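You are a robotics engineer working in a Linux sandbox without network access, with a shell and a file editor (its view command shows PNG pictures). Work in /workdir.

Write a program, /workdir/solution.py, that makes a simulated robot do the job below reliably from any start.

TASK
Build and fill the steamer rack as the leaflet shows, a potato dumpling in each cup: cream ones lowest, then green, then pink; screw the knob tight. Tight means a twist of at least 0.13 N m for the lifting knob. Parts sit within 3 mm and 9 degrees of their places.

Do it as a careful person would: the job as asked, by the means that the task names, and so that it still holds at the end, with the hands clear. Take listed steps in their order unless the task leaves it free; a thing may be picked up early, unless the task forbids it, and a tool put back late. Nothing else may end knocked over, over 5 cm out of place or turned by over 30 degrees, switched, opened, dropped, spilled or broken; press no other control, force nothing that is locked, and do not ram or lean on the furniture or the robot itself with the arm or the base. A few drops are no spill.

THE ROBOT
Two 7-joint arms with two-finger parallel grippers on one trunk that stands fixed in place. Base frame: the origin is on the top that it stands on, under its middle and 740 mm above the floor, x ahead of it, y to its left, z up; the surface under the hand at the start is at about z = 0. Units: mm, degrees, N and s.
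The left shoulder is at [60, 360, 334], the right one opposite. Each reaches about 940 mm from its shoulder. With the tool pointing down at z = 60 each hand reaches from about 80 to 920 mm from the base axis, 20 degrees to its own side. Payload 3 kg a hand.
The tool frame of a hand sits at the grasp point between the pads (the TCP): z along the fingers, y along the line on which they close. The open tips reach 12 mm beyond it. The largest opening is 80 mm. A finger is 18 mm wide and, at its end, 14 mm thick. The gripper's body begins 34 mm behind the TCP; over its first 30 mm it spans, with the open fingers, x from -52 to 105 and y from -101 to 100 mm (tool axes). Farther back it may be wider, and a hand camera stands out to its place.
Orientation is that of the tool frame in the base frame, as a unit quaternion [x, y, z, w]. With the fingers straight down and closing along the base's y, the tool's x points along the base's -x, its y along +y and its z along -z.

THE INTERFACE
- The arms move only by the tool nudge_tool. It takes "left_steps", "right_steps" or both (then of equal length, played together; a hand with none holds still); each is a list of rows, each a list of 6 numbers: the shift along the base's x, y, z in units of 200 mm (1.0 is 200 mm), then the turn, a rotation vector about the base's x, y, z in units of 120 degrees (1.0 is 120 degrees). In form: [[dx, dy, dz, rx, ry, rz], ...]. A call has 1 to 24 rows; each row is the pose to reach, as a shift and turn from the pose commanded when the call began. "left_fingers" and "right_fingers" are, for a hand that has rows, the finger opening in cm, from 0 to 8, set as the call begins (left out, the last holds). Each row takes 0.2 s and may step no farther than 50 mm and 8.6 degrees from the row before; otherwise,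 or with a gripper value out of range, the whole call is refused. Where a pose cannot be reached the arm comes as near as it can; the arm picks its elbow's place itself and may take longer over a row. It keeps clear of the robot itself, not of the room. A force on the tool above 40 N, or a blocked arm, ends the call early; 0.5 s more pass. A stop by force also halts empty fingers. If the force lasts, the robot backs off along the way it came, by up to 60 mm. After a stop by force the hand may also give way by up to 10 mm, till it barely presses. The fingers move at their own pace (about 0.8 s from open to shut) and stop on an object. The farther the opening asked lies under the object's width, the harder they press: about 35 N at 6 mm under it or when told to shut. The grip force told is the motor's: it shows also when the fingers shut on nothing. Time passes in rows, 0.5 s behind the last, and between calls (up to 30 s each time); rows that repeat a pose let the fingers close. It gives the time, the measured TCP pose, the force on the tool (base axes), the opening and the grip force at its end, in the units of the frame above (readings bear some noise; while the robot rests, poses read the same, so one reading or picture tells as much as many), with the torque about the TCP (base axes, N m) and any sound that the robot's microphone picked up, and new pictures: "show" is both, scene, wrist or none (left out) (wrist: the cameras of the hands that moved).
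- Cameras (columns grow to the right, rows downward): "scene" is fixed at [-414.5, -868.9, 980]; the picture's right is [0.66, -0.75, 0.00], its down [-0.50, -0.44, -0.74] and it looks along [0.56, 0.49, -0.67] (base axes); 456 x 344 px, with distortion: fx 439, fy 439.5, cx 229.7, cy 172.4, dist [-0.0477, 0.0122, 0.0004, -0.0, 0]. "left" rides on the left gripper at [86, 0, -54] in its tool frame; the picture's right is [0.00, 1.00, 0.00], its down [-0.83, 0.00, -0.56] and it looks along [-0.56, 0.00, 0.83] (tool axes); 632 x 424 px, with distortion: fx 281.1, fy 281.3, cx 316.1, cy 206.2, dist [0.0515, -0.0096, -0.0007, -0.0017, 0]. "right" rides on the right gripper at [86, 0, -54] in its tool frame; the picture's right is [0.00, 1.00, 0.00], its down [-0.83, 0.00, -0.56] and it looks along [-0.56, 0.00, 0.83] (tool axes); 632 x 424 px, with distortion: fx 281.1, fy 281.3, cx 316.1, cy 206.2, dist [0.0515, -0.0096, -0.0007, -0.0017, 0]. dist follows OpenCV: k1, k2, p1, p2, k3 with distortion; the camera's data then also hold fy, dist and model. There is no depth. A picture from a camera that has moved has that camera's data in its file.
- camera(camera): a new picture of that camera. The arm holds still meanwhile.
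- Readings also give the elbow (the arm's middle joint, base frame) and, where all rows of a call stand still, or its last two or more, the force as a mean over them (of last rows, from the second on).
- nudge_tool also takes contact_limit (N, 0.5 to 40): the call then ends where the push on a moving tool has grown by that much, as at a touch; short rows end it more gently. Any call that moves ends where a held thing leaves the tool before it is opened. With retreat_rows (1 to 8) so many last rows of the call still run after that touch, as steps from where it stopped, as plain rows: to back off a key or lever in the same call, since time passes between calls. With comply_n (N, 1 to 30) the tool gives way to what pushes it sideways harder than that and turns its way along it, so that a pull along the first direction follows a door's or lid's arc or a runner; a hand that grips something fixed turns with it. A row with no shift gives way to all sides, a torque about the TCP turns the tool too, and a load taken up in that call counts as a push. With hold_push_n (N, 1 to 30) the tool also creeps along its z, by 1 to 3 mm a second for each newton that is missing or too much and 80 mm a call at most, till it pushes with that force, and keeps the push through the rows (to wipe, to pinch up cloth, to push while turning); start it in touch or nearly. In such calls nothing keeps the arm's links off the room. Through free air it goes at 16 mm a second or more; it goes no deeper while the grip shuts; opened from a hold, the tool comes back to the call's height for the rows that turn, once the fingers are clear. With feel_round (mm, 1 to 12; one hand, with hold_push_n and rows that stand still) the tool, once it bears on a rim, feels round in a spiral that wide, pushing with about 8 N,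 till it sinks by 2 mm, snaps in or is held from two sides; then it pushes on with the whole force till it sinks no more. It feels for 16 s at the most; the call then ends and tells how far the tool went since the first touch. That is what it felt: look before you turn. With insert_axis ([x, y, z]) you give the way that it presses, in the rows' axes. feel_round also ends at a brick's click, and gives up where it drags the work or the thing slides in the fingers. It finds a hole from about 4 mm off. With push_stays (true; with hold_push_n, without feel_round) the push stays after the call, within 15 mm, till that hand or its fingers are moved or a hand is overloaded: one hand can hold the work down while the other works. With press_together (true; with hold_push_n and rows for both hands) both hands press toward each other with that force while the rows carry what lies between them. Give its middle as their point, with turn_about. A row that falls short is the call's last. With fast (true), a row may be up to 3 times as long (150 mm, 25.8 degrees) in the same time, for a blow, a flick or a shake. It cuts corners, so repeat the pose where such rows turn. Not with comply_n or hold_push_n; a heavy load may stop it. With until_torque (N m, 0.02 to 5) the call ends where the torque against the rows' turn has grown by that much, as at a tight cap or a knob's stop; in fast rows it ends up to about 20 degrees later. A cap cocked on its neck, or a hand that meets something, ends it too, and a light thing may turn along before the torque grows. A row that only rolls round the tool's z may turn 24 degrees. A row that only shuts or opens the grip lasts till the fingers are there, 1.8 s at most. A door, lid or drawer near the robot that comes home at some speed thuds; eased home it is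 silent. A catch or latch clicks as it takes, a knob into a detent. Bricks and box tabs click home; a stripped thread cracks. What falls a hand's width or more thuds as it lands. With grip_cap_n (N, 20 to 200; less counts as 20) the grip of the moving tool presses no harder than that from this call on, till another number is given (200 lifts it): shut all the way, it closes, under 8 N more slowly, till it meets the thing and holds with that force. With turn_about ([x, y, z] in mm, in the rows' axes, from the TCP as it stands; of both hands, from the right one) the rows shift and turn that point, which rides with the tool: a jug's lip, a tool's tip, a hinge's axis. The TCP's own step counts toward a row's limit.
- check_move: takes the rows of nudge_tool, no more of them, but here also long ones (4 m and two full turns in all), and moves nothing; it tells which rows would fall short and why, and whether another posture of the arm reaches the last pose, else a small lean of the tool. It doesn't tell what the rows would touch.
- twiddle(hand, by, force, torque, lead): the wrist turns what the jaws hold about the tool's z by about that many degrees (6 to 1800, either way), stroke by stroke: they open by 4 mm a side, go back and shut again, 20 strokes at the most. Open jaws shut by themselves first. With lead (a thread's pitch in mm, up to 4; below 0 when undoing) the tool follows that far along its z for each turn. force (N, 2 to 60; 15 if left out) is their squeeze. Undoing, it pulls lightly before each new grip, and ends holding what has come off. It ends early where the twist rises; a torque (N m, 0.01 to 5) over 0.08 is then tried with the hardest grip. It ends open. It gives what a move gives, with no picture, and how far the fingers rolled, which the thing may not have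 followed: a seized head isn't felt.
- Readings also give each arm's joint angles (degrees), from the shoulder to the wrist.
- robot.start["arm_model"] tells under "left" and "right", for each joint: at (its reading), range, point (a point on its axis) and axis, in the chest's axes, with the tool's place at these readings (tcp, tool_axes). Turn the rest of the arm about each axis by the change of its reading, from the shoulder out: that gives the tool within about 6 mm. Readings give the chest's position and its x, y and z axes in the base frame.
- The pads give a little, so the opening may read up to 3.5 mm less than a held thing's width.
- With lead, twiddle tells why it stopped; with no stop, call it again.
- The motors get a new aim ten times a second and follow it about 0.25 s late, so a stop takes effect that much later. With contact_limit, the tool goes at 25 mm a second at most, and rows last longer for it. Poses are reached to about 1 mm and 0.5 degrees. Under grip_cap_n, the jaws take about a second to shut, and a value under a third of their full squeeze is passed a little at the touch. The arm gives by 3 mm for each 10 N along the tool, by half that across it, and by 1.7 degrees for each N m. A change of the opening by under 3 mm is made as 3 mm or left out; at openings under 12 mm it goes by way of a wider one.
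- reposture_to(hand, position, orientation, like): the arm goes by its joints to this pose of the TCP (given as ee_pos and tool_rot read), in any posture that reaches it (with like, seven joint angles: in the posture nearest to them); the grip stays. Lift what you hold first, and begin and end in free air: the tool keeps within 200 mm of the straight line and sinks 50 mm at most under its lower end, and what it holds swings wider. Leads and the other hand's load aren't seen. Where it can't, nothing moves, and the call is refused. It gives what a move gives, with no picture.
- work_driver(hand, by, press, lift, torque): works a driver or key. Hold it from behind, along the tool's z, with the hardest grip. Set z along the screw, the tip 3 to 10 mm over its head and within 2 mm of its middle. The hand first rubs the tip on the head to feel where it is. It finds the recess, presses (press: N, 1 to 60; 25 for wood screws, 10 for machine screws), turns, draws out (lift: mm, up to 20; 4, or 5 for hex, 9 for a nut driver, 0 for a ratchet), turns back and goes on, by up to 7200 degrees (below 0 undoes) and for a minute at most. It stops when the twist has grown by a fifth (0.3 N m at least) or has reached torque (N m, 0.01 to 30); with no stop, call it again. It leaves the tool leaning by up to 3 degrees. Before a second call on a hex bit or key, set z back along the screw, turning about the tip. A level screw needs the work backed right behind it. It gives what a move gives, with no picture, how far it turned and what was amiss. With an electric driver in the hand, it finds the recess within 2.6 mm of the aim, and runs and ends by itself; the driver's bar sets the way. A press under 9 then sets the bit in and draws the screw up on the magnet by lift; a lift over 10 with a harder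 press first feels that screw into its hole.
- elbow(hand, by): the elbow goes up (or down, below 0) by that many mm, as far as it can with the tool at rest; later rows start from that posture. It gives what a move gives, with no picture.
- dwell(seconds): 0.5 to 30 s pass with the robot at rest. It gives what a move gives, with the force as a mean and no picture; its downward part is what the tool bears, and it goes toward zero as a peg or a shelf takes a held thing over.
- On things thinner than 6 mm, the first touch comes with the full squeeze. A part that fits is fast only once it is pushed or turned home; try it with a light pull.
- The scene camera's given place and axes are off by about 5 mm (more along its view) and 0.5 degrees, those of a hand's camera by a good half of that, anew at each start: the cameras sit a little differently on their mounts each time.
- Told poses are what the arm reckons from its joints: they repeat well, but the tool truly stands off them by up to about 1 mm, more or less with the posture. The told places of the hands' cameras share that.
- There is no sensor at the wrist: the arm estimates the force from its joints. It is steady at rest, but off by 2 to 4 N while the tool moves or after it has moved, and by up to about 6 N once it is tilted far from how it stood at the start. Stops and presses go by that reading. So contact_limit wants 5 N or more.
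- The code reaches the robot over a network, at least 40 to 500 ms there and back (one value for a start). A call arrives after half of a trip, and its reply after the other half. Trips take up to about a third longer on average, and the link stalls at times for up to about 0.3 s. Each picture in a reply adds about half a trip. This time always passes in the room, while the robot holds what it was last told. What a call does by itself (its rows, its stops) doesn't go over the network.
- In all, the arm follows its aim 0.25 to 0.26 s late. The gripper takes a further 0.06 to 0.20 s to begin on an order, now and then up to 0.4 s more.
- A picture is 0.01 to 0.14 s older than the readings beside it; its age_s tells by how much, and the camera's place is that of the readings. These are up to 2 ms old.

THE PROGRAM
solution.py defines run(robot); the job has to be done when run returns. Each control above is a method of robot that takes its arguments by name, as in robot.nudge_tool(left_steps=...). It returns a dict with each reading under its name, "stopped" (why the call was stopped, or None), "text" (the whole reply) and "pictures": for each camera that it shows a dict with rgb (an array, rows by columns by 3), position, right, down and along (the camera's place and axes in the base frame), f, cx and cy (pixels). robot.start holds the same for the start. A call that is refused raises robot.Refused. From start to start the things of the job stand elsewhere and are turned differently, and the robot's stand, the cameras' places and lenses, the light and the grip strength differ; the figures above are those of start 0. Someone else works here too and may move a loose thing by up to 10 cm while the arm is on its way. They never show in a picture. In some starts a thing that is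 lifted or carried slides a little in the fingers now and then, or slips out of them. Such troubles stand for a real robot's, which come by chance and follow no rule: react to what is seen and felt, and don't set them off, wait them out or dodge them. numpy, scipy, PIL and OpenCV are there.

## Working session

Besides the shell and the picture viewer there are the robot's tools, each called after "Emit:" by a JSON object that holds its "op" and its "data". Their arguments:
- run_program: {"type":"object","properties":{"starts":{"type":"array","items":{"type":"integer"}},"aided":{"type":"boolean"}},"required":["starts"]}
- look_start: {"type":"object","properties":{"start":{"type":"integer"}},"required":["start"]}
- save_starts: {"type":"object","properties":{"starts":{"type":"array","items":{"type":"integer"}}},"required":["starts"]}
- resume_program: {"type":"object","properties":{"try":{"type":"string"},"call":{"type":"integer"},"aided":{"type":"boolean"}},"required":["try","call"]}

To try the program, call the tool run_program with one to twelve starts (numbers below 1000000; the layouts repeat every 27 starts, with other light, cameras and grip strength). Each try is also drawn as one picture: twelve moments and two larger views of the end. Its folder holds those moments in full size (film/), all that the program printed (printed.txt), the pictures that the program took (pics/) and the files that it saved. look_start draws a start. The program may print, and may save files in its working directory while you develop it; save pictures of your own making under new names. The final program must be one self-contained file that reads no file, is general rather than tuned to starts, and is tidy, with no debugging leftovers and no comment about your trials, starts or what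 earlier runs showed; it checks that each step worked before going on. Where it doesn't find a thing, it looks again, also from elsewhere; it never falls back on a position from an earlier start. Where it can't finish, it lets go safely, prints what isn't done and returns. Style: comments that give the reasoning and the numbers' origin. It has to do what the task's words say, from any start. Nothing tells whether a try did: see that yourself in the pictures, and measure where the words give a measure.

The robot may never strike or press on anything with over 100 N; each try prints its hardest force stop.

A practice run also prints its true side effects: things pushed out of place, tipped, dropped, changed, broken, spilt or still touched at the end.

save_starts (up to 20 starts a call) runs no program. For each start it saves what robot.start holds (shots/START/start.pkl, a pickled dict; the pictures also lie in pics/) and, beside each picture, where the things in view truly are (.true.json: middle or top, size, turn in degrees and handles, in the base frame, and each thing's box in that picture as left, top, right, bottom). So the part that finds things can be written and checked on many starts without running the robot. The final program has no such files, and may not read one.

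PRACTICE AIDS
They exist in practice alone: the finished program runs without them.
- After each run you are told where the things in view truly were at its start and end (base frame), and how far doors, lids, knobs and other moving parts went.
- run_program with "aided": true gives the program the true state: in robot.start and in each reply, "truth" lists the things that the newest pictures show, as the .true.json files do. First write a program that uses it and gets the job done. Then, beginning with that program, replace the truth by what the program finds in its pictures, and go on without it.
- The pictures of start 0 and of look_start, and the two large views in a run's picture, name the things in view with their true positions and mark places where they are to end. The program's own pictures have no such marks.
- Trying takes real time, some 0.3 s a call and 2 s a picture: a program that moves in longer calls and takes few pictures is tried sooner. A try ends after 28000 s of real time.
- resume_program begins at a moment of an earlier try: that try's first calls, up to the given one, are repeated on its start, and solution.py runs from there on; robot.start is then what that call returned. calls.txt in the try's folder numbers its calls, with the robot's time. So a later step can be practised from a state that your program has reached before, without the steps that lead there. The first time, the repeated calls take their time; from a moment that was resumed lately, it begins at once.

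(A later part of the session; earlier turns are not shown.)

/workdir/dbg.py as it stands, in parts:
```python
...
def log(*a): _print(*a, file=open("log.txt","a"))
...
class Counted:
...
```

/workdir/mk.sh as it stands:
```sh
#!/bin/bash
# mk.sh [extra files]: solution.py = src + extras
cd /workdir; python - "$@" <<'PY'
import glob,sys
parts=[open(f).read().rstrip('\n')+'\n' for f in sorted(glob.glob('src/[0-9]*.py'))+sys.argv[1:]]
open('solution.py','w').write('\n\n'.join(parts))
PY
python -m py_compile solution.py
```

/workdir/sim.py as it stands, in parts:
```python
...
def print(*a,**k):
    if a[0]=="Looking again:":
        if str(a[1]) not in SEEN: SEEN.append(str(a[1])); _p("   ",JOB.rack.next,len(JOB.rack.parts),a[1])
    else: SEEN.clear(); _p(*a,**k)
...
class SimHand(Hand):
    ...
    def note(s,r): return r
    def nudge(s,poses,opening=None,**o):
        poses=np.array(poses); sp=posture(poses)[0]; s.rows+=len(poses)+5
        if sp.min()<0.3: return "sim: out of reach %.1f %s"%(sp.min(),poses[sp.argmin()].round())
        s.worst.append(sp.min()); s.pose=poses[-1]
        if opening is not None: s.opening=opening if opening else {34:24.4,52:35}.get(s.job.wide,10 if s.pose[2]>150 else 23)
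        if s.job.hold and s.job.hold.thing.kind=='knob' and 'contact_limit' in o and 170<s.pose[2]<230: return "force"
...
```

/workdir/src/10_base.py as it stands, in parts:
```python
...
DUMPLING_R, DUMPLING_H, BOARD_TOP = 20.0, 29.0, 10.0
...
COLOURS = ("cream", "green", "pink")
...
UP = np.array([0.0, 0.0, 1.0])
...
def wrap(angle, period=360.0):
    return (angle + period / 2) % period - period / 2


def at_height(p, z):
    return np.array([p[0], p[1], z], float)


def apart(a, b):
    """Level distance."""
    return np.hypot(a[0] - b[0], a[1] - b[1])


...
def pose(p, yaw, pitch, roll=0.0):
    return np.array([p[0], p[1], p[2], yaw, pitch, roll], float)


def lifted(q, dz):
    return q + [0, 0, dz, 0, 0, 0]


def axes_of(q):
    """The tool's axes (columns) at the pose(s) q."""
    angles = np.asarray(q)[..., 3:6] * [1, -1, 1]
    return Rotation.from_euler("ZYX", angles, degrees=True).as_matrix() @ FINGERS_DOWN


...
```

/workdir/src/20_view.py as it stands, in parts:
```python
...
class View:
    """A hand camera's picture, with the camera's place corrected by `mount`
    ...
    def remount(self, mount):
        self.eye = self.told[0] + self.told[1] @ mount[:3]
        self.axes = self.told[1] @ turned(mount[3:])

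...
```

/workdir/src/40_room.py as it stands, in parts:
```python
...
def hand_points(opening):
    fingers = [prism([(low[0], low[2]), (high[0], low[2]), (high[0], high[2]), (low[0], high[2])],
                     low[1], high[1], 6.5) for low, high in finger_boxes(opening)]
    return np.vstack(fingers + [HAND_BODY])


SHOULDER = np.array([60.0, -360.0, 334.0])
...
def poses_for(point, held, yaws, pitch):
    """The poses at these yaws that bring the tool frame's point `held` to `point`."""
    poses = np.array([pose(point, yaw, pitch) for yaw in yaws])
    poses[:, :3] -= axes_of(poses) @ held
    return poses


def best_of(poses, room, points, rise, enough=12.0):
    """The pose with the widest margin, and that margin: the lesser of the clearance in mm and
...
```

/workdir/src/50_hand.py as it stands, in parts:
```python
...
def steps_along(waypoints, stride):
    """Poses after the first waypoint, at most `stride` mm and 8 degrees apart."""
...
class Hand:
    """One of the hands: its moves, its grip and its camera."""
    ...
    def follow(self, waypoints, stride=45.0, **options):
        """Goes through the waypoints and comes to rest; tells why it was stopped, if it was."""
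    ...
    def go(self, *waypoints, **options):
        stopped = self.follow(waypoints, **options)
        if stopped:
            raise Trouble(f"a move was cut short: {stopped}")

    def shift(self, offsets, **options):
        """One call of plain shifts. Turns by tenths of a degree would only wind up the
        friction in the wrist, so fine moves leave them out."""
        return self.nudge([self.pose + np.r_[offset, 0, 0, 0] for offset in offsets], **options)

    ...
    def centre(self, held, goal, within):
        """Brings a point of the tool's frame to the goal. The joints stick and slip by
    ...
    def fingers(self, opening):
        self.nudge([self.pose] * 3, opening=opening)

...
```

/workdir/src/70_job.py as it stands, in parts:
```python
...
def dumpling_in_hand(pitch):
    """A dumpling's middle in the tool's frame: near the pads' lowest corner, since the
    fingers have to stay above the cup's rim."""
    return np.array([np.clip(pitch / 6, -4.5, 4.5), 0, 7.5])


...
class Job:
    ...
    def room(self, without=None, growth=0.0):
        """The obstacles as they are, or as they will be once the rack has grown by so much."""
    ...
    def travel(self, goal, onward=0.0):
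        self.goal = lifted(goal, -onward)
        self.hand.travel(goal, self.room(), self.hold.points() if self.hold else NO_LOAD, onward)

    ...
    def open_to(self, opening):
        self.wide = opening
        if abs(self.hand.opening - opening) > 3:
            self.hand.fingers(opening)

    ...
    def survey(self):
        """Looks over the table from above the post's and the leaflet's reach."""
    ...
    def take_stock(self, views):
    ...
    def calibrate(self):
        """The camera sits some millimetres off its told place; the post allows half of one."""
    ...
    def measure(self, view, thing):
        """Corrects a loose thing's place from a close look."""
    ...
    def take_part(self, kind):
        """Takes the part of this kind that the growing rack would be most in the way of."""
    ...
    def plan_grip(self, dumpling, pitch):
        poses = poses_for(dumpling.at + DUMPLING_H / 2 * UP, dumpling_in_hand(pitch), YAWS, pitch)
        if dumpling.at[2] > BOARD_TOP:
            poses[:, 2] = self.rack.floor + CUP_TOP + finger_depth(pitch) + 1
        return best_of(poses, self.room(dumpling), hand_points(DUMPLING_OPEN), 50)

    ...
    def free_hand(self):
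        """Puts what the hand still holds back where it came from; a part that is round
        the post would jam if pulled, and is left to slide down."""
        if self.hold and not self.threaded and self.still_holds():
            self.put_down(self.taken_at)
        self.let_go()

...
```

```bash
cd /workdir
cat > ex20.py <<'E'
def run(robot):
    H=Hand(robot,'right'); Hand(robot,'left').go(pose([380,480,500],0,0))
    f=[t for t in robot.start['truth'] if 'foot' in t['name']][0]
    p=at_height(f['centre'],165); yaw=wrap(f['yaw'],90)
    H.go(pose(at_height(p,260),yaw,0)); H.fingers(30); H.go(pose(p,yaw,0),stride=10); H.centre(np.zeros(3),p,0.5)
    H.fingers(0); log('shut',H.opening,H.grip); H.fingers(16); H.fingers(12); log('12',H.opening,H.grip)
    q=H.pose.copy()
    def rd(n):
        out=[]
        for _ in range(n):
            r=H.note(robot.dwell(seconds=0.5)); out.append('%.1f:%.1f/%.1f'%(r['t'],H.opening,H.grip))
        return ' '.join(out)
    def sweep(angles):
        for a in angles:
            s=H.nudge(steps_along([H.pose,q+[0,0,0,a,0,0]],10)); log(' ',a,'%.1f/%.1f'%(H.opening,H.grip),rd(3),s)
    A=[8,12,15,18,21,24,28,34,40,30,24,20,16,12,8,0]
    sweep(A)
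    H.fingers(13.6); log('trick',H.opening,H.grip); sweep(A)
    H.fingers(16); H.nudge([H.pose]*3,opening=12,grip_cap_n=20); log('cap',H.opening,H.grip); sweep(A)
    H.fingers(30); H.go(lifted(H.pose,60))
E
./mk.sh dbg.py ex20.py
```

```text
(no output)
```

Emit:
{"op": "run_program", "data": {"starts": [60], "aided": true}}

```text
start 60: the program ran to its end; ended at 243 s after 204 calls; force stops 0; side effects: none; picture: runs/040_start60/film.png
truly, at the start (base frame, mm): steamer foot middle [337.0, -196.0, 94.0], turned -83.0 degrees; plain dumpling middle [272.0, -618.0, 25.0], turned -71.0 degrees; plain dumpling middle [409.0, -571.0, 25.0], turned -71.0 degrees; plain dumpling middle [341.0, -595.0, 25.0], turned -71.0 degrees; plain dumpling middle [228.0, -489.0, 25.0], turned -71.0 degrees; steamer tray middle [257.0, -20.0, 9.0], turned -88.0 degrees; spacer tube middle [186.0, -154.0, 14.0], turned -105.0 degrees; spinach dumpling middle [387.0, -507.0, 25.0], turned -71.0 degrees; spinach dumpling middle [342.0, -378.0, 25.0], turned -71.0 degrees; spinach dumpling middle [250.0, -554.0, 25.0], turned -71.0 degrees; spinach dumpling middle [318.0, -530.0, 25.0], turned -71.0 degrees; steamer tray middle [460.0, -10.0, 9.0], turned -104.0 degrees; spacer tube middle [206.0, -215.0, 14.0], turned -94.0 degrees; beet dumpling middle [296.0, -466.0, 25.0], turned -71.0 degrees; beet dumpling middle [364.0, -443.0, 25.0], turned -71.0 degrees; beet dumpling middle [206.0, -425.0, 25.0], turned -71.0 degrees
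truly, at the end (base frame, mm): steamer foot middle [389.0, -252.0, 94.0], turned -82.0 degrees; plain dumpling middle [272.0, -618.0, 25.0], turned -71.0 degrees; plain dumpling middle [409.0, -571.0, 25.0], turned -71.0 degrees; plain dumpling middle [341.0, -595.0, 25.0], turned -71.0 degrees; plain dumpling middle [228.0, -489.0, 25.0], turned -71.0 degrees; steamer tray middle [257.0, -20.0, 9.0], turned -88.0 degrees; spacer tube middle [186.0, -154.0, 14.0], turned -105.0 degrees; spinach dumpling middle [387.0, -507.0, 25.0], turned -71.0 degrees; spinach dumpling middle [342.0, -378.0, 25.0], turned -71.0 degrees; spinach dumpling middle [250.0, -554.0, 25.0], turned -71.0 degrees; spinach dumpling middle [318.0, -530.0, 25.0], turned -71.0 degrees; steamer tray middle [460.0, -10.0, 9.0], turned -104.0 degrees; spacer tube middle [206.0, -215.0, 14.0], turned -94.0 degrees; beet dumpling middle [296.0, -466.0, 25.0], turned -71.0 degrees; beet dumpling middle [364.0, -443.0, 25.0], turned -71.0 degrees; beet dumpling middle [206.0, -425.0, 25.0], turned -71.0 degrees
```

```bash
cd /workdir; cut -c1-150 runs/040_start60/log.txt
```

```text
shut 10.0 40.9
12 12.0 0.0
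  8 12.0/0.1 17.5:12.0/0.1 18.7:12.0/0.0 19.9:12.0/0.0 None
  12 12.0/0.5 22.0:12.0/0.1 23.2:12.0/0.1 24.4:12.0/0.0 None
  15 12.2/1.1 26.5:12.2/0.8 27.6:12.2/1.4 28.8:12.2/0.5 None
  18 12.5/16.6 31.5:12.5/16.4 32.7:12.5/16.1 33.9:12.5/16.3 None
  21 12.8/17.1 36.0:12.8/16.5 37.2:12.8/16.2 38.4:12.8/16.9 None
  24 13.0/17.1 40.4:13.0/17.5 41.6:13.0/17.7 42.8:13.0/17.2 None
  28 13.0/17.9 44.9:13.0/18.0 46.1:13.0/18.0 47.3:13.0/18.1 None
  34 13.2/18.7 49.4:13.2/19.3 50.5:13.2/18.8 51.7:13.2/18.7 None
  40 13.5/20.1 53.8:13.5/19.8 55.0:13.5/20.0 56.2:13.5/20.0 None
  30 12.5/18.3 59.0:12.5/18.8 60.3:12.5/18.2 61.5:12.5/18.7 None
  24 10.0/40.8 64.2:10.0/41.0 65.4:10.0/41.1 66.6:10.0/41.2 stopped in row 1 (right hand): the held thing left the tool; the commanded pose is now the
  20 10.0/41.0 68.7:10.0/41.4 69.9:10.0/41.1 71.1:10.0/41.0 None
  16 10.0/41.3 73.2:10.0/41.5 74.4:10.0/41.2 75.6:10.0/41.1 None
  12 10.0/41.2 77.7:10.0/41.2 78.9:10.0/40.9 80.1:10.0/40.7 None
  8 10.0/41.4 82.2:10.0/40.8 83.4:10.0/40.8 84.6:10.0/40.2 None
  0 10.0/41.5 86.9:10.0/41.2 88.1:10.0/40.8 89.3:10.0/40.7 None
trick 14.0 0.0
  8 14.0/0.1 93.7:14.0/0.1 94.9:14.0/0.2 96.1:14.0/0.1 None
  12 14.0/0.0 98.2:14.0/0.0 99.4:14.0/0.1 100.6:14.0/0.1 None
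  15 14.0/0.2 102.7:14.0/0.0 103.9:14.0/0.1 105.0:14.0/0.1 None
  18 14.0/0.1 107.1:14.0/0.0 108.3:14.0/0.1 109.5:14.0/0.1 None
  21 14.2/0.8 111.6:14.0/0.3 112.8:14.0/0.7 114.0:14.0/0.3 None
  24 14.2/0.3 116.0:14.2/1.1 117.2:14.2/0.9 118.4:14.2/0.8 None
  28 14.5/1.8 120.7:14.5/2.2 121.9:14.5/1.6 123.1:14.5/2.1 None
  34 14.5/1.9 125.2:14.5/2.0 126.4:14.5/1.4 127.6:14.5/1.7 None
  40 14.5/1.2 129.7:14.5/1.6 130.8:14.5/1.9 132.0:14.5/1.7 None
  30 14.5/1.7 134.3:14.5/1.7 135.5:14.5/1.7 136.7:14.5/1.2 None
  24 14.5/1.5 138.8:14.5/1.5 139.9:14.5/1.9 141.2:14.5/1.1 None
  20 14.0/0.4 143.2:14.0/0.0 144.4:14.0/0.0 145.6:14.0/0.1 None
  16 14.0/0.1 147.7:14.0/0.1 148.9:14.0/0.0 150.1:14.0/0.0 None
  12 14.0/0.0 152.2:14.0/0.0 153.4:14.0/0.0 154.6:14.0/0.1 None
  8 14.0/0.0 156.7:14.0/0.1 157.8:14.0/0.0 159.0:14.0/0.1 None
  0 14.0/0.1 161.3:14.0/0.1 162.5:14.0/0.0 163.7:14.0/0.1 None
cap 12.0 0.0
  8 12.0/1.1 168.8:12.0/1.1 170.0:12.0/0.2 171.2:12.0/0.1 None
  12 12.0/0.3 173.3:12.2/0.7 174.4:12.2/0.8 175.6:12.2/0.7 None
  15 12.5/1.5 177.7:12.5/1.6 178.9:12.5/1.9 180.1:12.5/1.7 None
  18 12.0/40.9 182.7:10.0/40.7 183.9:10.0/40.7 185.1:10.0/41.2 None
  21 10.0/40.9 187.2:10.0/41.4 188.4:10.0/41.5 189.6:10.0/41.3 None
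  24 10.0/40.7 191.7:10.0/41.1 192.9:10.0/41.6 194.1:10.0/40.9 None
  28 10.0/40.7 196.2:10.0/41.4 197.3:10.0/40.4 198.5:10.0/41.0 None
  34 10.0/40.7 200.6:10.0/41.6 201.8:10.0/41.4 203.0:10.0/41.6 None
  40 10.0/41.3 205.1:10.0/41.2 206.3:10.0/41.2 207.4:10.0/40.5 None
  30 10.0/41.3 209.9:10.0/40.7 211.1:10.0/40.9 212.3:10.0/41.0 None
  24 10.0/40.9 214.4:10.0/40.5 215.6:10.0/40.7 216.8:10.0/40.7 None
  20 10.0/41.1 218.9:10.0/41.1 220.1:10.0/40.8 221.3:10.0/41.2 None
  16 10.0/40.9 223.6:10.0/41.5 224.8:10.0/41.2 225.9:10.0/41.1 None
  12 10.0/41.2 228.0:10.0/41.2 229.2:10.0/41.2 230.4:10.0/40.9 None
  8 10.0/41.5 232.5:10.0/41.0 233.7:10.0/41.0 234.9:10.0/41.0 None
  0 10.0/41.0 237.1:10.0/41.0 238.3:10.0/41.5 239.5:10.0/41.0 None
```

```bash
cd /workdir
python - <<'E'
import numpy as np,glob
np.set_printoptions(suppress=True,precision=1,linewidth=200)
for f in sorted(glob.glob('runs/038*/log.txt')):
    rows=[l.split() for l in open(f) if l.startswith(('T ','gone'))]
    s={}
    for p in rows:
        if p[0]=='gone': s.setdefault(p[1],[]).append('|'); continue
        v=list(map(float,p[2:])); lost=v[10]<-15; drop=v[13]<-15 and not lost
        s.setdefault(p[1],[]).append('%.1f%s'%((v[3]+v[7])/2 if not(lost or drop) else v[3],'M' if lost else 'D' if drop else ''))
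    print(f[9:16])
    for k in s: print('  ',k,' '.join(s[k]))
E
```

```text
start53
   plai 0.3 1.1 1.4 0.1 1.2 0.6 1.2 0.5 1.1 0.9 1.1 0.6 1.1 0.9 0.9 0.1D |
   spin | 1.8 1.5 1.2 1.2 1.8 0.9 1.4 1.4 1.2 1.1 1.1 1.3 1.1 1.4
   beet 1.6 1.3 2.4 1.4 0.9 0.4 0.0M
start58
   plai 0.0M | 0.9 1.2 1.1 0.8 0.1M 0.5 1.1 1.2 0.2 1.1 1.2 1.2 1.6 1.2M
   spin 1.3 2.4 1.4 1.1M 2.7 1.1 0.6M 1.7 1.1 1.4 1.2 1.6 2.0 1.4 0.3 1.1 1.1 1.1 1.2 1.1 1.3 1.3 2.5 1.5 1.4 0.9 3.0 1.4
   beet 1.4 1.3 0.5 1.7 1.2 1.4 1.1 0.9 0.7 1.0 2.0 0.6 1.4 0.8
start59
   plai 1.1 0.0M 3.8 1.1 0.2 0.6 1.0 0.5 1.0 0.8 0.6D | 1.3M |
   spin 1.4 1.2 1.1 1.6 1.2 2.1 1.2 1.4 0.1M | 1.2 0.3M 1.4 1.5 1.6 1.1 1.7
   beet 0.8 1.4 0.4 0.2 0.1M 0.3 2.0 0.6 0.9 0.9 0.8 0.9 0.4 1.1
start60
   plai 0.6M 0.9 0.5 0.1M | 1.1 1.6 0.6 0.5 1.1 0.8 1.5 1.1 1.1 1.4 1.0 0.2 0.3 0.0M
   spin 2.2 1.5 0.8 10.6M 0.1M 0.3 0.0M 0.6 1.1 0.7 0.9 0.8 0.7 0.7 1.4 1.6 1.2 1.4 1.4 0.9 1.3 1.6 1.6 0.8 0.9 0.5 0.7 1.0
   beet 1.5 1.7 1.4 1.8 1.8 2.0 1.9 0.3 9.3M 0.1M 0.3M |
start88
   plai 1.9M | 1.8 0.8 1.8 2.1 1.6D | 1.5 1.4 1.3 0.5 0.9 0.1D |
   spin 1.9 1.1 1.4 0.1 0.9 1.9 1.2 1.1 1.5 1.5 1.5 1.5 1.8 1.4M 1.1 1.1 1.8 1.3 1.1 1.3 1.1
   beet 0.9 1.6 1.6 0.9 0.1M | 1.1 0.0M 0.1M |
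start90
   plai 1.5M 1.1 1.0 1.2 0.8 1.3 1.3 0.6 0.8 1.1 1.1 1.4 1.2 0.5 1.5 1.2 1.5M 1.5 0.2 0.6 1.1
   spin 1.2 2.6 1.6 1.9 1.4 1.2 1.6 2.0 1.6 1.9 2.1 1.5 1.6 2.1 1.7M 2.0 1.6 1.5 1.2 1.7 1.5 1.4 3.6 1.4 1.9 1.6 1.5 2.3
   beet 0.8 1.6 1.4 1.1 0.8 0.5 1.6 0.6 1.9 1.5 1.1 1.0 0.9 1.8
```

```bash
cd /workdir; python - <<'E'
import numpy as np,glob
np.set_printoptions(suppress=True,precision=2,linewidth=200)
for f in sorted(glob.glob('runs/03[2-8]*/arm.txt')):
    x=np.loadtxt(f,ndmin=2)
    if len(x)<30: continue
    w,g=x[:,19],x[:,20]
    m=(w>34)&(w<40)&(g>0.35)&(g<12)
    big=g[(w>20)&(w<27)&(g>10)]
    p=x[(w>25.5)&(w<34.5)&(g>2.5)&(g<16)][:,[0,19,20]]
    print(f[5:16],'full',np.median(big) if len(big) else '-', 'n',m.sum(),'pct',np.percentile(g[m],[10,50,90,99,100]) if m.sum() else '', 'pulses',[(a,b) for _,a,b in p][:9])
E
```

```text
032_start54 full 42.9 n 106 pct [0.8 1.7 2.5 2.7 2.9] pulses [(np.float64(32.2), np.float64(4.4))]
032_start55 full 37.0 n 0 pct  pulses []
032_start57 full 44.0 n 0 pct  pulses []
032_start58 full 23.0 n 71 pct [1.2 1.6 2.1 2.3 2.3] pulses [(np.float64(31.9), np.float64(11.0))]
032_start59 full 35.1 n 113 pct [0.7  1.4  2.18 2.68 2.8 ] pulses []
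032_start60 full 41.0 n 110 pct [0.7  1.75 3.11 3.39 3.6 ] pulses [(np.float64(30.0), np.float64(12.3)), (np.float64(30.5), np.float64(14.4))]
032_start62 full 30.0 n 0 pct  pulses []
032_start64 full 38.0 n 101 pct [0.6 1.5 2.6 4.2 4.4] pulses [(np.float64(30.8), np.float64(13.3))]
032_start65 full 37.0 n 41 pct [1.7  2.5  3.3  3.56 3.6 ] pulses []
032_start68 full 39.0 n 115 pct [1.   1.9  2.6  2.99 3.2 ] pulses []
032_start73 full 33.0 n 74 pct [1.2 1.8 2.8 3.1 3.1] pulses []
032_start80 full 37.0 n 68 pct [0.7 1.4 2.  2.3 2.3] pulses [(np.float64(30.4), np.float64(12.6)), (np.float64(30.8), np.float64(13.5))]
033_start53 full - n 53 pct [0.7  1.3  2.08 2.35 2.4 ] pulses []
033_start58 full - n 24 pct [0.6  1.35 1.67 1.95 2.  ] pulses []
033_start60 full - n 54 pct [0.93 1.4  2.5  3.04 3.2 ] pulses []
035_start88 full 31.0 n 44 pct [0.8 1.2 1.6 1.9 1.9] pulses [(np.float64(30.2), np.float64(10.8))]
035_start90 full 29.2 n 16 pct [0.9 1.4 2.1 2.3 2.3] pulses []
036_start88 full 31.0 n 112 pct [0.71 1.2  1.8  2.28 7.7 ] pulses []
036_start90 full 29.1 n 105 pct [0.7 1.1 1.7 2.1 2.2] pulses []
037_start90 full - n 49 pct [0.7  1.4  2.06 2.5  2.5 ] pulses []
038_start53 full - n 133 pct [0.6  1.2  1.7  2.37 2.5 ] pulses []
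038_start58 full - n 219 pct [0.7  1.2  2.12 3.18 3.3 ] pulses [(np.float64(34.2), np.float64(2.6)), (np.float64(34.4), np.float64(2.8)), (np.float64(34.4), np.float64(3.0)), (np.float64(34.4), np.float64(2.6)), (np.float64(34.4), np.float64(3.2)), (np.float64(31.5), np.float64(9.5)), (np.float64(32.2), np.float64(10.5)), (np.float64(31.6), np.float64(10.3))]
038_start59 full - n 144 pct [0.53 1.   1.8  3.9  5.9 ] pulses []
038_start60 full - n 189 pct [0.6  1.2  1.82 2.42 3.  ] pulses [(np.float64(28.5), np.float64(10.6)), (np.float64(31.0), np.float64(3.5)), (np.float64(29.5), np.float64(9.3))]
038_start88 full - n 145 pct [0.74 1.3  1.86 2.86 3.8 ] pulses [(np.float64(31.4), np.float64(12.5))]
038_start90 full - n 245 pct [0.8  1.5  2.16 3.21 3.9 ] pulses [(np.float64(34.4), np.float64(3.4)), (np.float64(34.4), np.float64(3.3)), (np.float64(34.4), np.float64(3.9)), (np.float64(34.4), np.float64(3.1)), (np.float64(32.0), np.float64(12.5)), (np.float64(31.6), np.float64(11.3))]
```

```bash
cd /workdir; python - <<'E'
import numpy as np,glob
np.set_printoptions(suppress=True,precision=1,linewidth=200)
for f in ['038_start58','038_start88','038_start90','035_start88','032_start60','032_start80','032_start64','032_start58','032_start54','036_start88']:
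    x=np.loadtxt('runs/%s/arm.txt'%f); w,g=x[:,19],x[:,20]
    ks=np.flatnonzero((w>25.5)&(w<40)&(((g>2.5)&(w<34.6))|(g>5))&(g<16)); last=-9
    for k in ks:
        if k-last>4: print(f,int(x[k,0]),' | '.join('%.1fs z%.0f %.1f/%.1f'%(x[j,1]-x[k,1],x[j,4],w[j],g[j]) for j in range(k-3,min(k+5,len(x)))))
        last=k
E
```

```text
038_start58 245 -8.4s z34 34.3/2.5 | -6.3s z67 34.2/2.4 | -2.8s z69 34.2/2.2 | 0.0s z36 34.2/2.6 | 1.7s z36 46.2/0.1 | 3.3s z78 46.2/0.0 | 4.8s z78 46.2/0.1 | 7.6s z78 46.2/0.1
038_start58 279 -9.5s z78 31.1/0.0 | -7.7s z78 36.1/0.2 | -5.5s z48 36.1/0.1 | 0.0s z34 34.4/2.8 | 2.2s z67 34.4/3.0 | 5.8s z68 34.4/2.6 | 8.6s z36 34.4/3.2 | 10.3s z36 46.3/0.0
038_start58 658 -6.4s z77 41.4/0.0 | -4.4s z49 41.4/0.0 | -1.6s z33 41.4/0.0 | 0.0s z33 31.5/9.5 | 2.0s z33 37.2/0.6 | 4.1s z68 37.2/1.0 | 7.7s z69 37.2/0.4 | 10.5s z36 37.2/0.6
038_start58 688 -6.1s z78 41.4/0.0 | -4.2s z48 41.4/0.0 | -1.4s z33 41.4/0.0 | 0.0s z33 32.2/10.5 | 1.9s z33 37.1/1.3 | 4.0s z68 37.2/1.0 | 7.6s z68 37.2/1.1 | 10.5s z36 37.2/1.1
038_start58 766 -5.9s z48 41.3/0.0 | -4.3s z48 41.3/0.1 | -1.6s z33 41.3/0.0 | 0.0s z33 31.6/10.3 | 2.0s z33 37.5/1.2 | 4.1s z68 37.5/0.9 | 7.7s z68 37.5/0.8 | 10.4s z36 37.5/1.2
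038_start88 585 -5.3s z78 41.4/0.3 | -3.5s z49 41.4/0.1 | -1.2s z33 41.4/0.0 | 0.0s z33 31.4/12.5 | 1.5s z33 37.3/0.0 | 3.3s z68 37.3/0.2 | 4.8s z68 46.2/0.1 | 6.0s z78 46.2/0.1
038_start90 630 -8.5s z79 30.8/0.0 | -7.0s z79 36.0/0.0 | -5.2s z48 36.0/0.0 | 0.0s z34 34.4/3.4 | 1.8s z67 34.4/3.3 | 4.6s z68 34.4/3.9 | 6.6s z36 34.4/3.1 | 8.0s z36 46.4/0.0
038_start90 716 -5.5s z78 41.2/0.1 | -3.7s z48 41.2/0.0 | -1.3s z34 41.2/0.2 | 0.0s z34 32.0/12.5 | 1.6s z34 36.8/0.3 | 3.5s z68 37.2/1.6 | 6.4s z68 37.2/1.2 | 8.4s z36 37.2/0.5
038_start90 898 -5.4s z78 41.2/0.0 | -3.5s z48 41.2/0.1 | -1.1s z33 41.2/0.2 | 0.0s z33 31.6/11.3 | 1.6s z33 37.2/0.9 | 3.4s z68 37.2/1.7 | 6.2s z68 37.2/1.0 | 8.2s z35 37.2/1.4
035_start88 819 -4.8s z66 36.8/0.0 | -3.0s z48 36.8/0.1 | -1.9s z49 36.8/0.0 | 0.0s z41 30.2/10.8 | 1.2s z41 45.6/0.0 | 5.7s z339 45.6/0.0
032_start60 194 -5.6s z65 52.2/0.1 | -3.4s z45 52.2/0.0 | -1.4s z33 52.2/0.1 | 0.0s z33 34.5/3.0 | 1.3s z33 36.8/1.1 | 3.2s z33 36.8/1.1 | 5.1s z68 36.8/1.3 | 9.4s z224 36.8/0.7
032_start60 327 -5.6s z65 52.0/0.1 | -3.5s z46 52.0/0.0 | -1.2s z33 52.0/0.2 | 0.0s z33 30.0/12.3 | 1.9s z33 36.2/0.1 | 3.8s z33 36.2/0.2 | 5.7s z68 36.2/0.5 | 9.2s z225 36.2/0.5
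032_start60 468 -5.8s z65 52.0/0.1 | -3.7s z45 52.0/0.0 | -1.4s z33 52.0/0.0 | 0.0s z33 30.5/14.4 | 1.3s z33 36.5/0.7 | 3.2s z33 36.5/0.7 | 5.1s z68 36.5/1.5 | 10.4s z225 36.5/1.2
032_start80 203 -4.3s z45 52.0/0.2 | -3.1s z45 52.0/0.0 | -1.2s z34 52.0/0.1 | 0.0s z34 30.4/12.6 | 1.2s z34 36.4/1.0 | 3.0s z34 36.4/0.9 | 4.8s z69 36.4/0.8 | 8.2s z225 36.4/0.6
032_start80 365 -5.4s z65 52.0/0.1 | -3.6s z46 52.0/0.0 | -1.3s z33 52.0/0.1 | 0.0s z34 30.8/13.5 | 1.2s z34 36.4/0.2 | 2.9s z34 36.4/0.8 | 4.7s z68 36.4/0.5 | 8.7s z224 36.4/0.5
032_start64 204 -5.2s z45 51.6/0.0 | -3.0s z33 51.6/0.0 | -1.7s z33 34.6/4.4 | 0.0s z33 30.8/13.3 | 1.7s z33 37.0/0.5 | 3.5s z67 37.0/0.8 | 7.4s z225 37.0/0.4 | 10.8s z225 37.0/0.7
032_start58 122 -7.1s z65 51.7/0.1 | -4.3s z45 51.7/0.0 | -1.7s z33 51.7/0.0 | 0.0s z33 31.9/11.0 | 2.0s z33 37.2/1.3 | 4.1s z33 37.0/1.1 | 6.3s z68 37.0/1.4 | 10.6s z225 37.0/1.7
032_start54 218 -6.2s z65 52.1/0.1 | -3.9s z45 52.1/0.0 | -1.5s z33 52.1/0.1 | 0.0s z33 32.2/4.4 | 1.4s z33 36.4/0.1 | 3.4s z33 36.4/0.8 | 5.4s z69 36.4/0.2 | 9.4s z225 36.4/1.0
036_start88 530 -6.4s z66 46.1/0.0 | -4.8s z65 37.1/0.0 | -3.0s z50 37.1/0.0 | 0.0s z33 36.6/7.7 | 1.8s z68 36.2/0.0 | 6.0s z225 36.2/0.0 | 9.7s z225 36.2/0.1 | 11.4s z225 46.1/0.1
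```

```bash
cd /workdir; grep -n "def pinch" -A22 src_032/70_job.py; grep -n "DUMPLING_GRIP" src_032/70_job.py; python - <<'E'
import numpy as np,glob
np.set_printoptions(suppress=True,precision=1,linewidth=200)
for f in ['032_start54','032_start58','032_start59','032_start60','032_start64','032_start65','032_start68','032_start73','032_start80','036_start88','036_start90']:
    x=np.loadtxt('runs/%s/arm.txt'%f); w,g=x[:,19],x[:,20]
    m=(w>33)&(w<40)&(g<6); e=np.flatnonzero(np.diff(np.r_[0,m,0])); out=[]
    for a,b in zip(e[::2],e[1::2]):
        hi=np.flatnonzero(x[a:b,4]>60)+a
        if b-a>4 and len(hi): out.append('%.1f/%.1f'%(np.median(w[hi[1:]]),np.median(g[hi[1:]])))
    print(f,' '.join(out))
E
```

```text
288:    def pinch(self, kind):
289-        """Shuts the fingers; tells whether they have stopped where they should."""
290-        hand = self.hand
291-        if kind not in COLOURS:
292-            hand.fingers(0)
293-            return GRIPS[kind][1][0] < hand.opening < GRIPS[kind][1][1]
294-        for _ in range(3):
295-            # On a soft thing the fingers overshoot and may settle too wide to hold it.
296-            hand.fingers(DUMPLING_GRIP)
297-            hand.note(self.robot.dwell(seconds=1.2))
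298-            if hand.opening < DUMPLING_GRIP + 0.9:
299-                return True
300-            say('   loose', hand.opening, hand.grip)
301-            hand.fingers(52)
302-        return False
303-
304-    def take_part(self, kind):
305-        """Takes the part of this kind that the growing rack would be most in the way of."""
306-        things = sorted(self.loose(kind), key=lambda thing: apart(thing.at, self.rack.post))
307-        grips = GRIPS[kind][2]
308-        thing = next((thing for thing in things if self.plan_part(thing, grips)[1] > 2), None)
309-        if thing is None:
310-            thing = max(things, key=lambda thing: self.plan_part(thing, SPARE_GRIPS[kind])[1])
16:DUMPLING_GRIP = 36.6
296:            hand.fingers(DUMPLING_GRIP)
298:            if hand.opening < DUMPLING_GRIP + 0.9:
032_start54 39.9/0.0 33.9/0.0 33.2/0.1 36.4/0.5 36.8/1.9 36.4/0.8 35.3/1.9 nan/nan 36.4/1.0 35.3/2.5 36.8/1.4 35.7/1.8 nan/nan 36.0/1.9 36.0/1.9 35.7/1.9 35.7/1.7 nan/nan
032_start58 nan/nan 37.0/1.2 36.3/2.1 37.0/1.3 36.3/1.5 nan/nan 37.1/1.3 36.4/1.6 37.0/1.5 36.3/2.0 34.3/0.0
032_start59 nan/nan 37.1/1.0 37.1/1.1 35.4/2.0 36.8/1.0 nan/nan 36.5/1.4 37.1/1.8 37.1/0.9 35.1/1.6 nan/nan 34.8/0.1 39.7/0.0 36.5/0.9 37.1/1.4 36.5/1.8 36.8/1.4 33.9/0.0 33.9/0.0
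032_start60 nan/nan 36.5/1.8 35.2/1.6 36.8/1.0 35.8/2.6 36.0/2.0 36.2/0.5 36.5/1.3 36.5/1.0 nan/nan 36.5/1.1 35.0/3.2 35.5/1.8 35.0/3.2
032_start64 34.0/0.0 36.7/2.0 36.7/0.5 37.0/0.8 35.9/2.5 nan/nan 36.7/0.9 37.0/0.9 36.5/1.7 36.7/1.4 nan/nan 36.7/1.9 36.7/1.1 35.6/2.8 37.0/0.8
032_start65 nan/nan 36.9/2.0 36.1/2.7 35.9/3.1 36.5/2.0
032_start68 nan/nan 36.8/1.4 36.8/1.0 36.0/2.6 35.7/1.9 33.6/0.0 36.8/1.6 36.5/0.7 36.8/1.6 36.0/2.5 nan/nan 36.8/1.8 36.0/2.6 36.0/1.9 35.4/1.8 33.9/0.0
032_start73 33.8/0.0 36.0/1.9 35.2/2.9 36.7/1.6 35.9/1.8 nan/nan 36.8/1.1 36.8/1.4 35.9/2.0 36.0/2.2 34.0/0.1
032_start80 39.9/0.0 34.0/0.1 36.8/1.9 37.0/1.1 36.4/0.9 36.8/1.5 nan/nan 36.9/1.6 37.0/1.1 36.4/0.7 37.0/1.7 34.0/0.0 36.1/0.1 nan/nan 34.4/0.0
036_start88 34.2/0.1 37.1/1.2 37.0/1.3 37.0/1.0 36.6/0.9 33.8/0.0 36.8/1.6 36.5/1.1 37.0/1.2 37.1/0.7 34.1/0.1 36.8/1.9 36.5/1.0 36.6/0.1 37.0/1.3 37.0/1.2
036_start90 34.0/0.1 36.4/0.8 37.0/1.6 36.8/1.0 36.8/1.0 34.0/0.1 36.8/1.4 36.8/0.9 37.2/1.5 36.4/1.0 34.4/0.0 36.8/1.1 36.8/1.1 37.2/1.1 36.8/0.2 36.8/0.8
numpy/_core/fromnumeric.py:3860: RuntimeWarning: Mean of empty slice.
  return _methods._mean(a, axis=axis, dtype=dtype,
numpy/_core/_methods.py:144: RuntimeWarning: invalid value encountered in scalar divide
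  ret = ret.dtype.type(ret / rcount)
```

```bash
cd /workdir
cat > ex21.py <<'E'
def run(robot):
    robot=Counted(robot); rng=np.random.default_rng(int(abs(robot.start['left_ee_pos'][0])*10))
    job=Job(robot); H=job.hand
    job.left.go(pose([380, 480, 500], 0, 0)); views=job.survey(); job.calibrate()
    for v in views: v.remount(H.mount)
    job.take_stock(views)
    try: job.take_part('tray'); job.free_hand()
    except Trouble as e: log('trouble',e); job.free_hand()
    log('bias',H.between_pads)
    def true(v,p):
        t=min([t for t in v.truth if 'dumpling' in t['name']],key=lambda t:np.linalg.norm(np.array(t['centre'])-p)); return np.array(t['centre']),t['tilt'],t['yaw']
    def tru(p):
        class V: truth=robot.camera(camera='right')['truth']
        return true(V,p)
    def look():
        r=robot.camera(camera='right'); v=View(r['pictures']['right'],H.mount,H.tool_in_camera,H.opening); v.truth=r['truth']; return v
    D=sorted([t for t in job.things if t.kind in COLOURS],key=lambda t:-apart(t.at,SHOULDER))
    n=0
    for d in D:
        home=d.at.copy()
        for trial in range(8):
          if n>=64: break
          try:
            T,deeper=[(37,4.5),(36,4.5),(37,4.5),(37,0.0)][n%4]
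            pitch=rng.choice([-45,-35,-25,-15]); job.open_to(46)
            g,m=job.plan_grip(d,pitch)
            if m<3: pitch=-25; g,m=job.plan_grip(d,pitch)
            if m<3: break
            g2=poses_for(d.at+14.5*UP,dumpling_in_hand(pitch),[g[3]+rng.uniform(-18,18)],pitch)
            if best_of(g2,job.room(d),hand_points(46),50)[1]>2: g=g2[0]
            job.travel(lifted(g,32),32)
            v=look(); at=d.at; job.measure(v,d); c,tilt0,yaw0=true(v,d.at+14.5*UP)
            if apart(d.at,home)>12 or tilt0>8 or d.at[2]!=BOARD_TOP: log('gone',d.kind,tilt0); break
            g=lifted(g,-deeper); g[:3]+=d.at-at; n+=1
            H.fingers(T); w0=H.opening; top=16+deeper
            H.go(lifted(g,top),stride=5); H.centre(H.between_pads,g[:3]+top*UP,0.6)
            tr=[]; stops=0
            for z,rows in ((top-7,4),(top-11,6),(top-15,6),(0,6)):
                dz=H.pose[2]-g[2]-z
                s=H.shift(np.outer(np.arange(1,rows+1),-UP*dz/rows),contact_limit=20); stops+=bool(s)
                tr+=[H.opening,H.grip]
            for _ in range(2): H.note(robot.dwell(seconds=0.5)); tr+=[H.opening,H.grip]
            off=axes_of(H.pose).T@(d.at+14.5*UP-H.pose[:3]); p0=H.pose[:3].copy()
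            s1=H.follow([lifted(H.pose,35)],stride=10); tr+=[H.opening,H.grip]
            c1,tilt1,_=tru(H.pose[:3]); r1=c1-H.pose[:3]-(c-p0); r2=r1; s2=None; tilt2=tilt1
            if r1[2]>-20:
                q=H.pose.copy(); s2=H.follow([lifted(q,70),lifted(q,70)+[30,-30,0,25,0,0],lifted(q,70),q],stride=28)
                c2,tilt2,_=tru(H.pose[:3]); r2=c2-H.pose[:3]-(c-p0)
            tr+=[H.opening,H.grip]; r3=np.zeros(3); tilt3=0
            if r2[2]>-20:
                e=lifted(g,3.5+deeper); e[:3]-=d.at-home; H.follow([e],stride=10); c2=c2+H.pose[:3]-q[:3]
            H.fingers(46); H.go(lifted(H.pose,30))
            c3,tilt3,_=tru(home+14.5*UP)
            if r2[2]>-20: r3=c3-c2
            log('T',T,deeper,pitch,round(wrap(g[3]-yaw0,36),1),*(off-H.between_pads).round(1),w0,stops,int(bool(s1)),int(bool(s2)),*tr,*r1.round(1),tilt1,*r2.round(1),tilt2,*r3.round(1),tilt3)
            if r2[2]>-20: d.at=home.copy()
          except Trouble as e:
            log('trouble',e); H.fingers(46); H.follow([lifted(H.pose,50)]); break
E
./mk.sh dbg.py ex21.py
```

```text
(no output)
```

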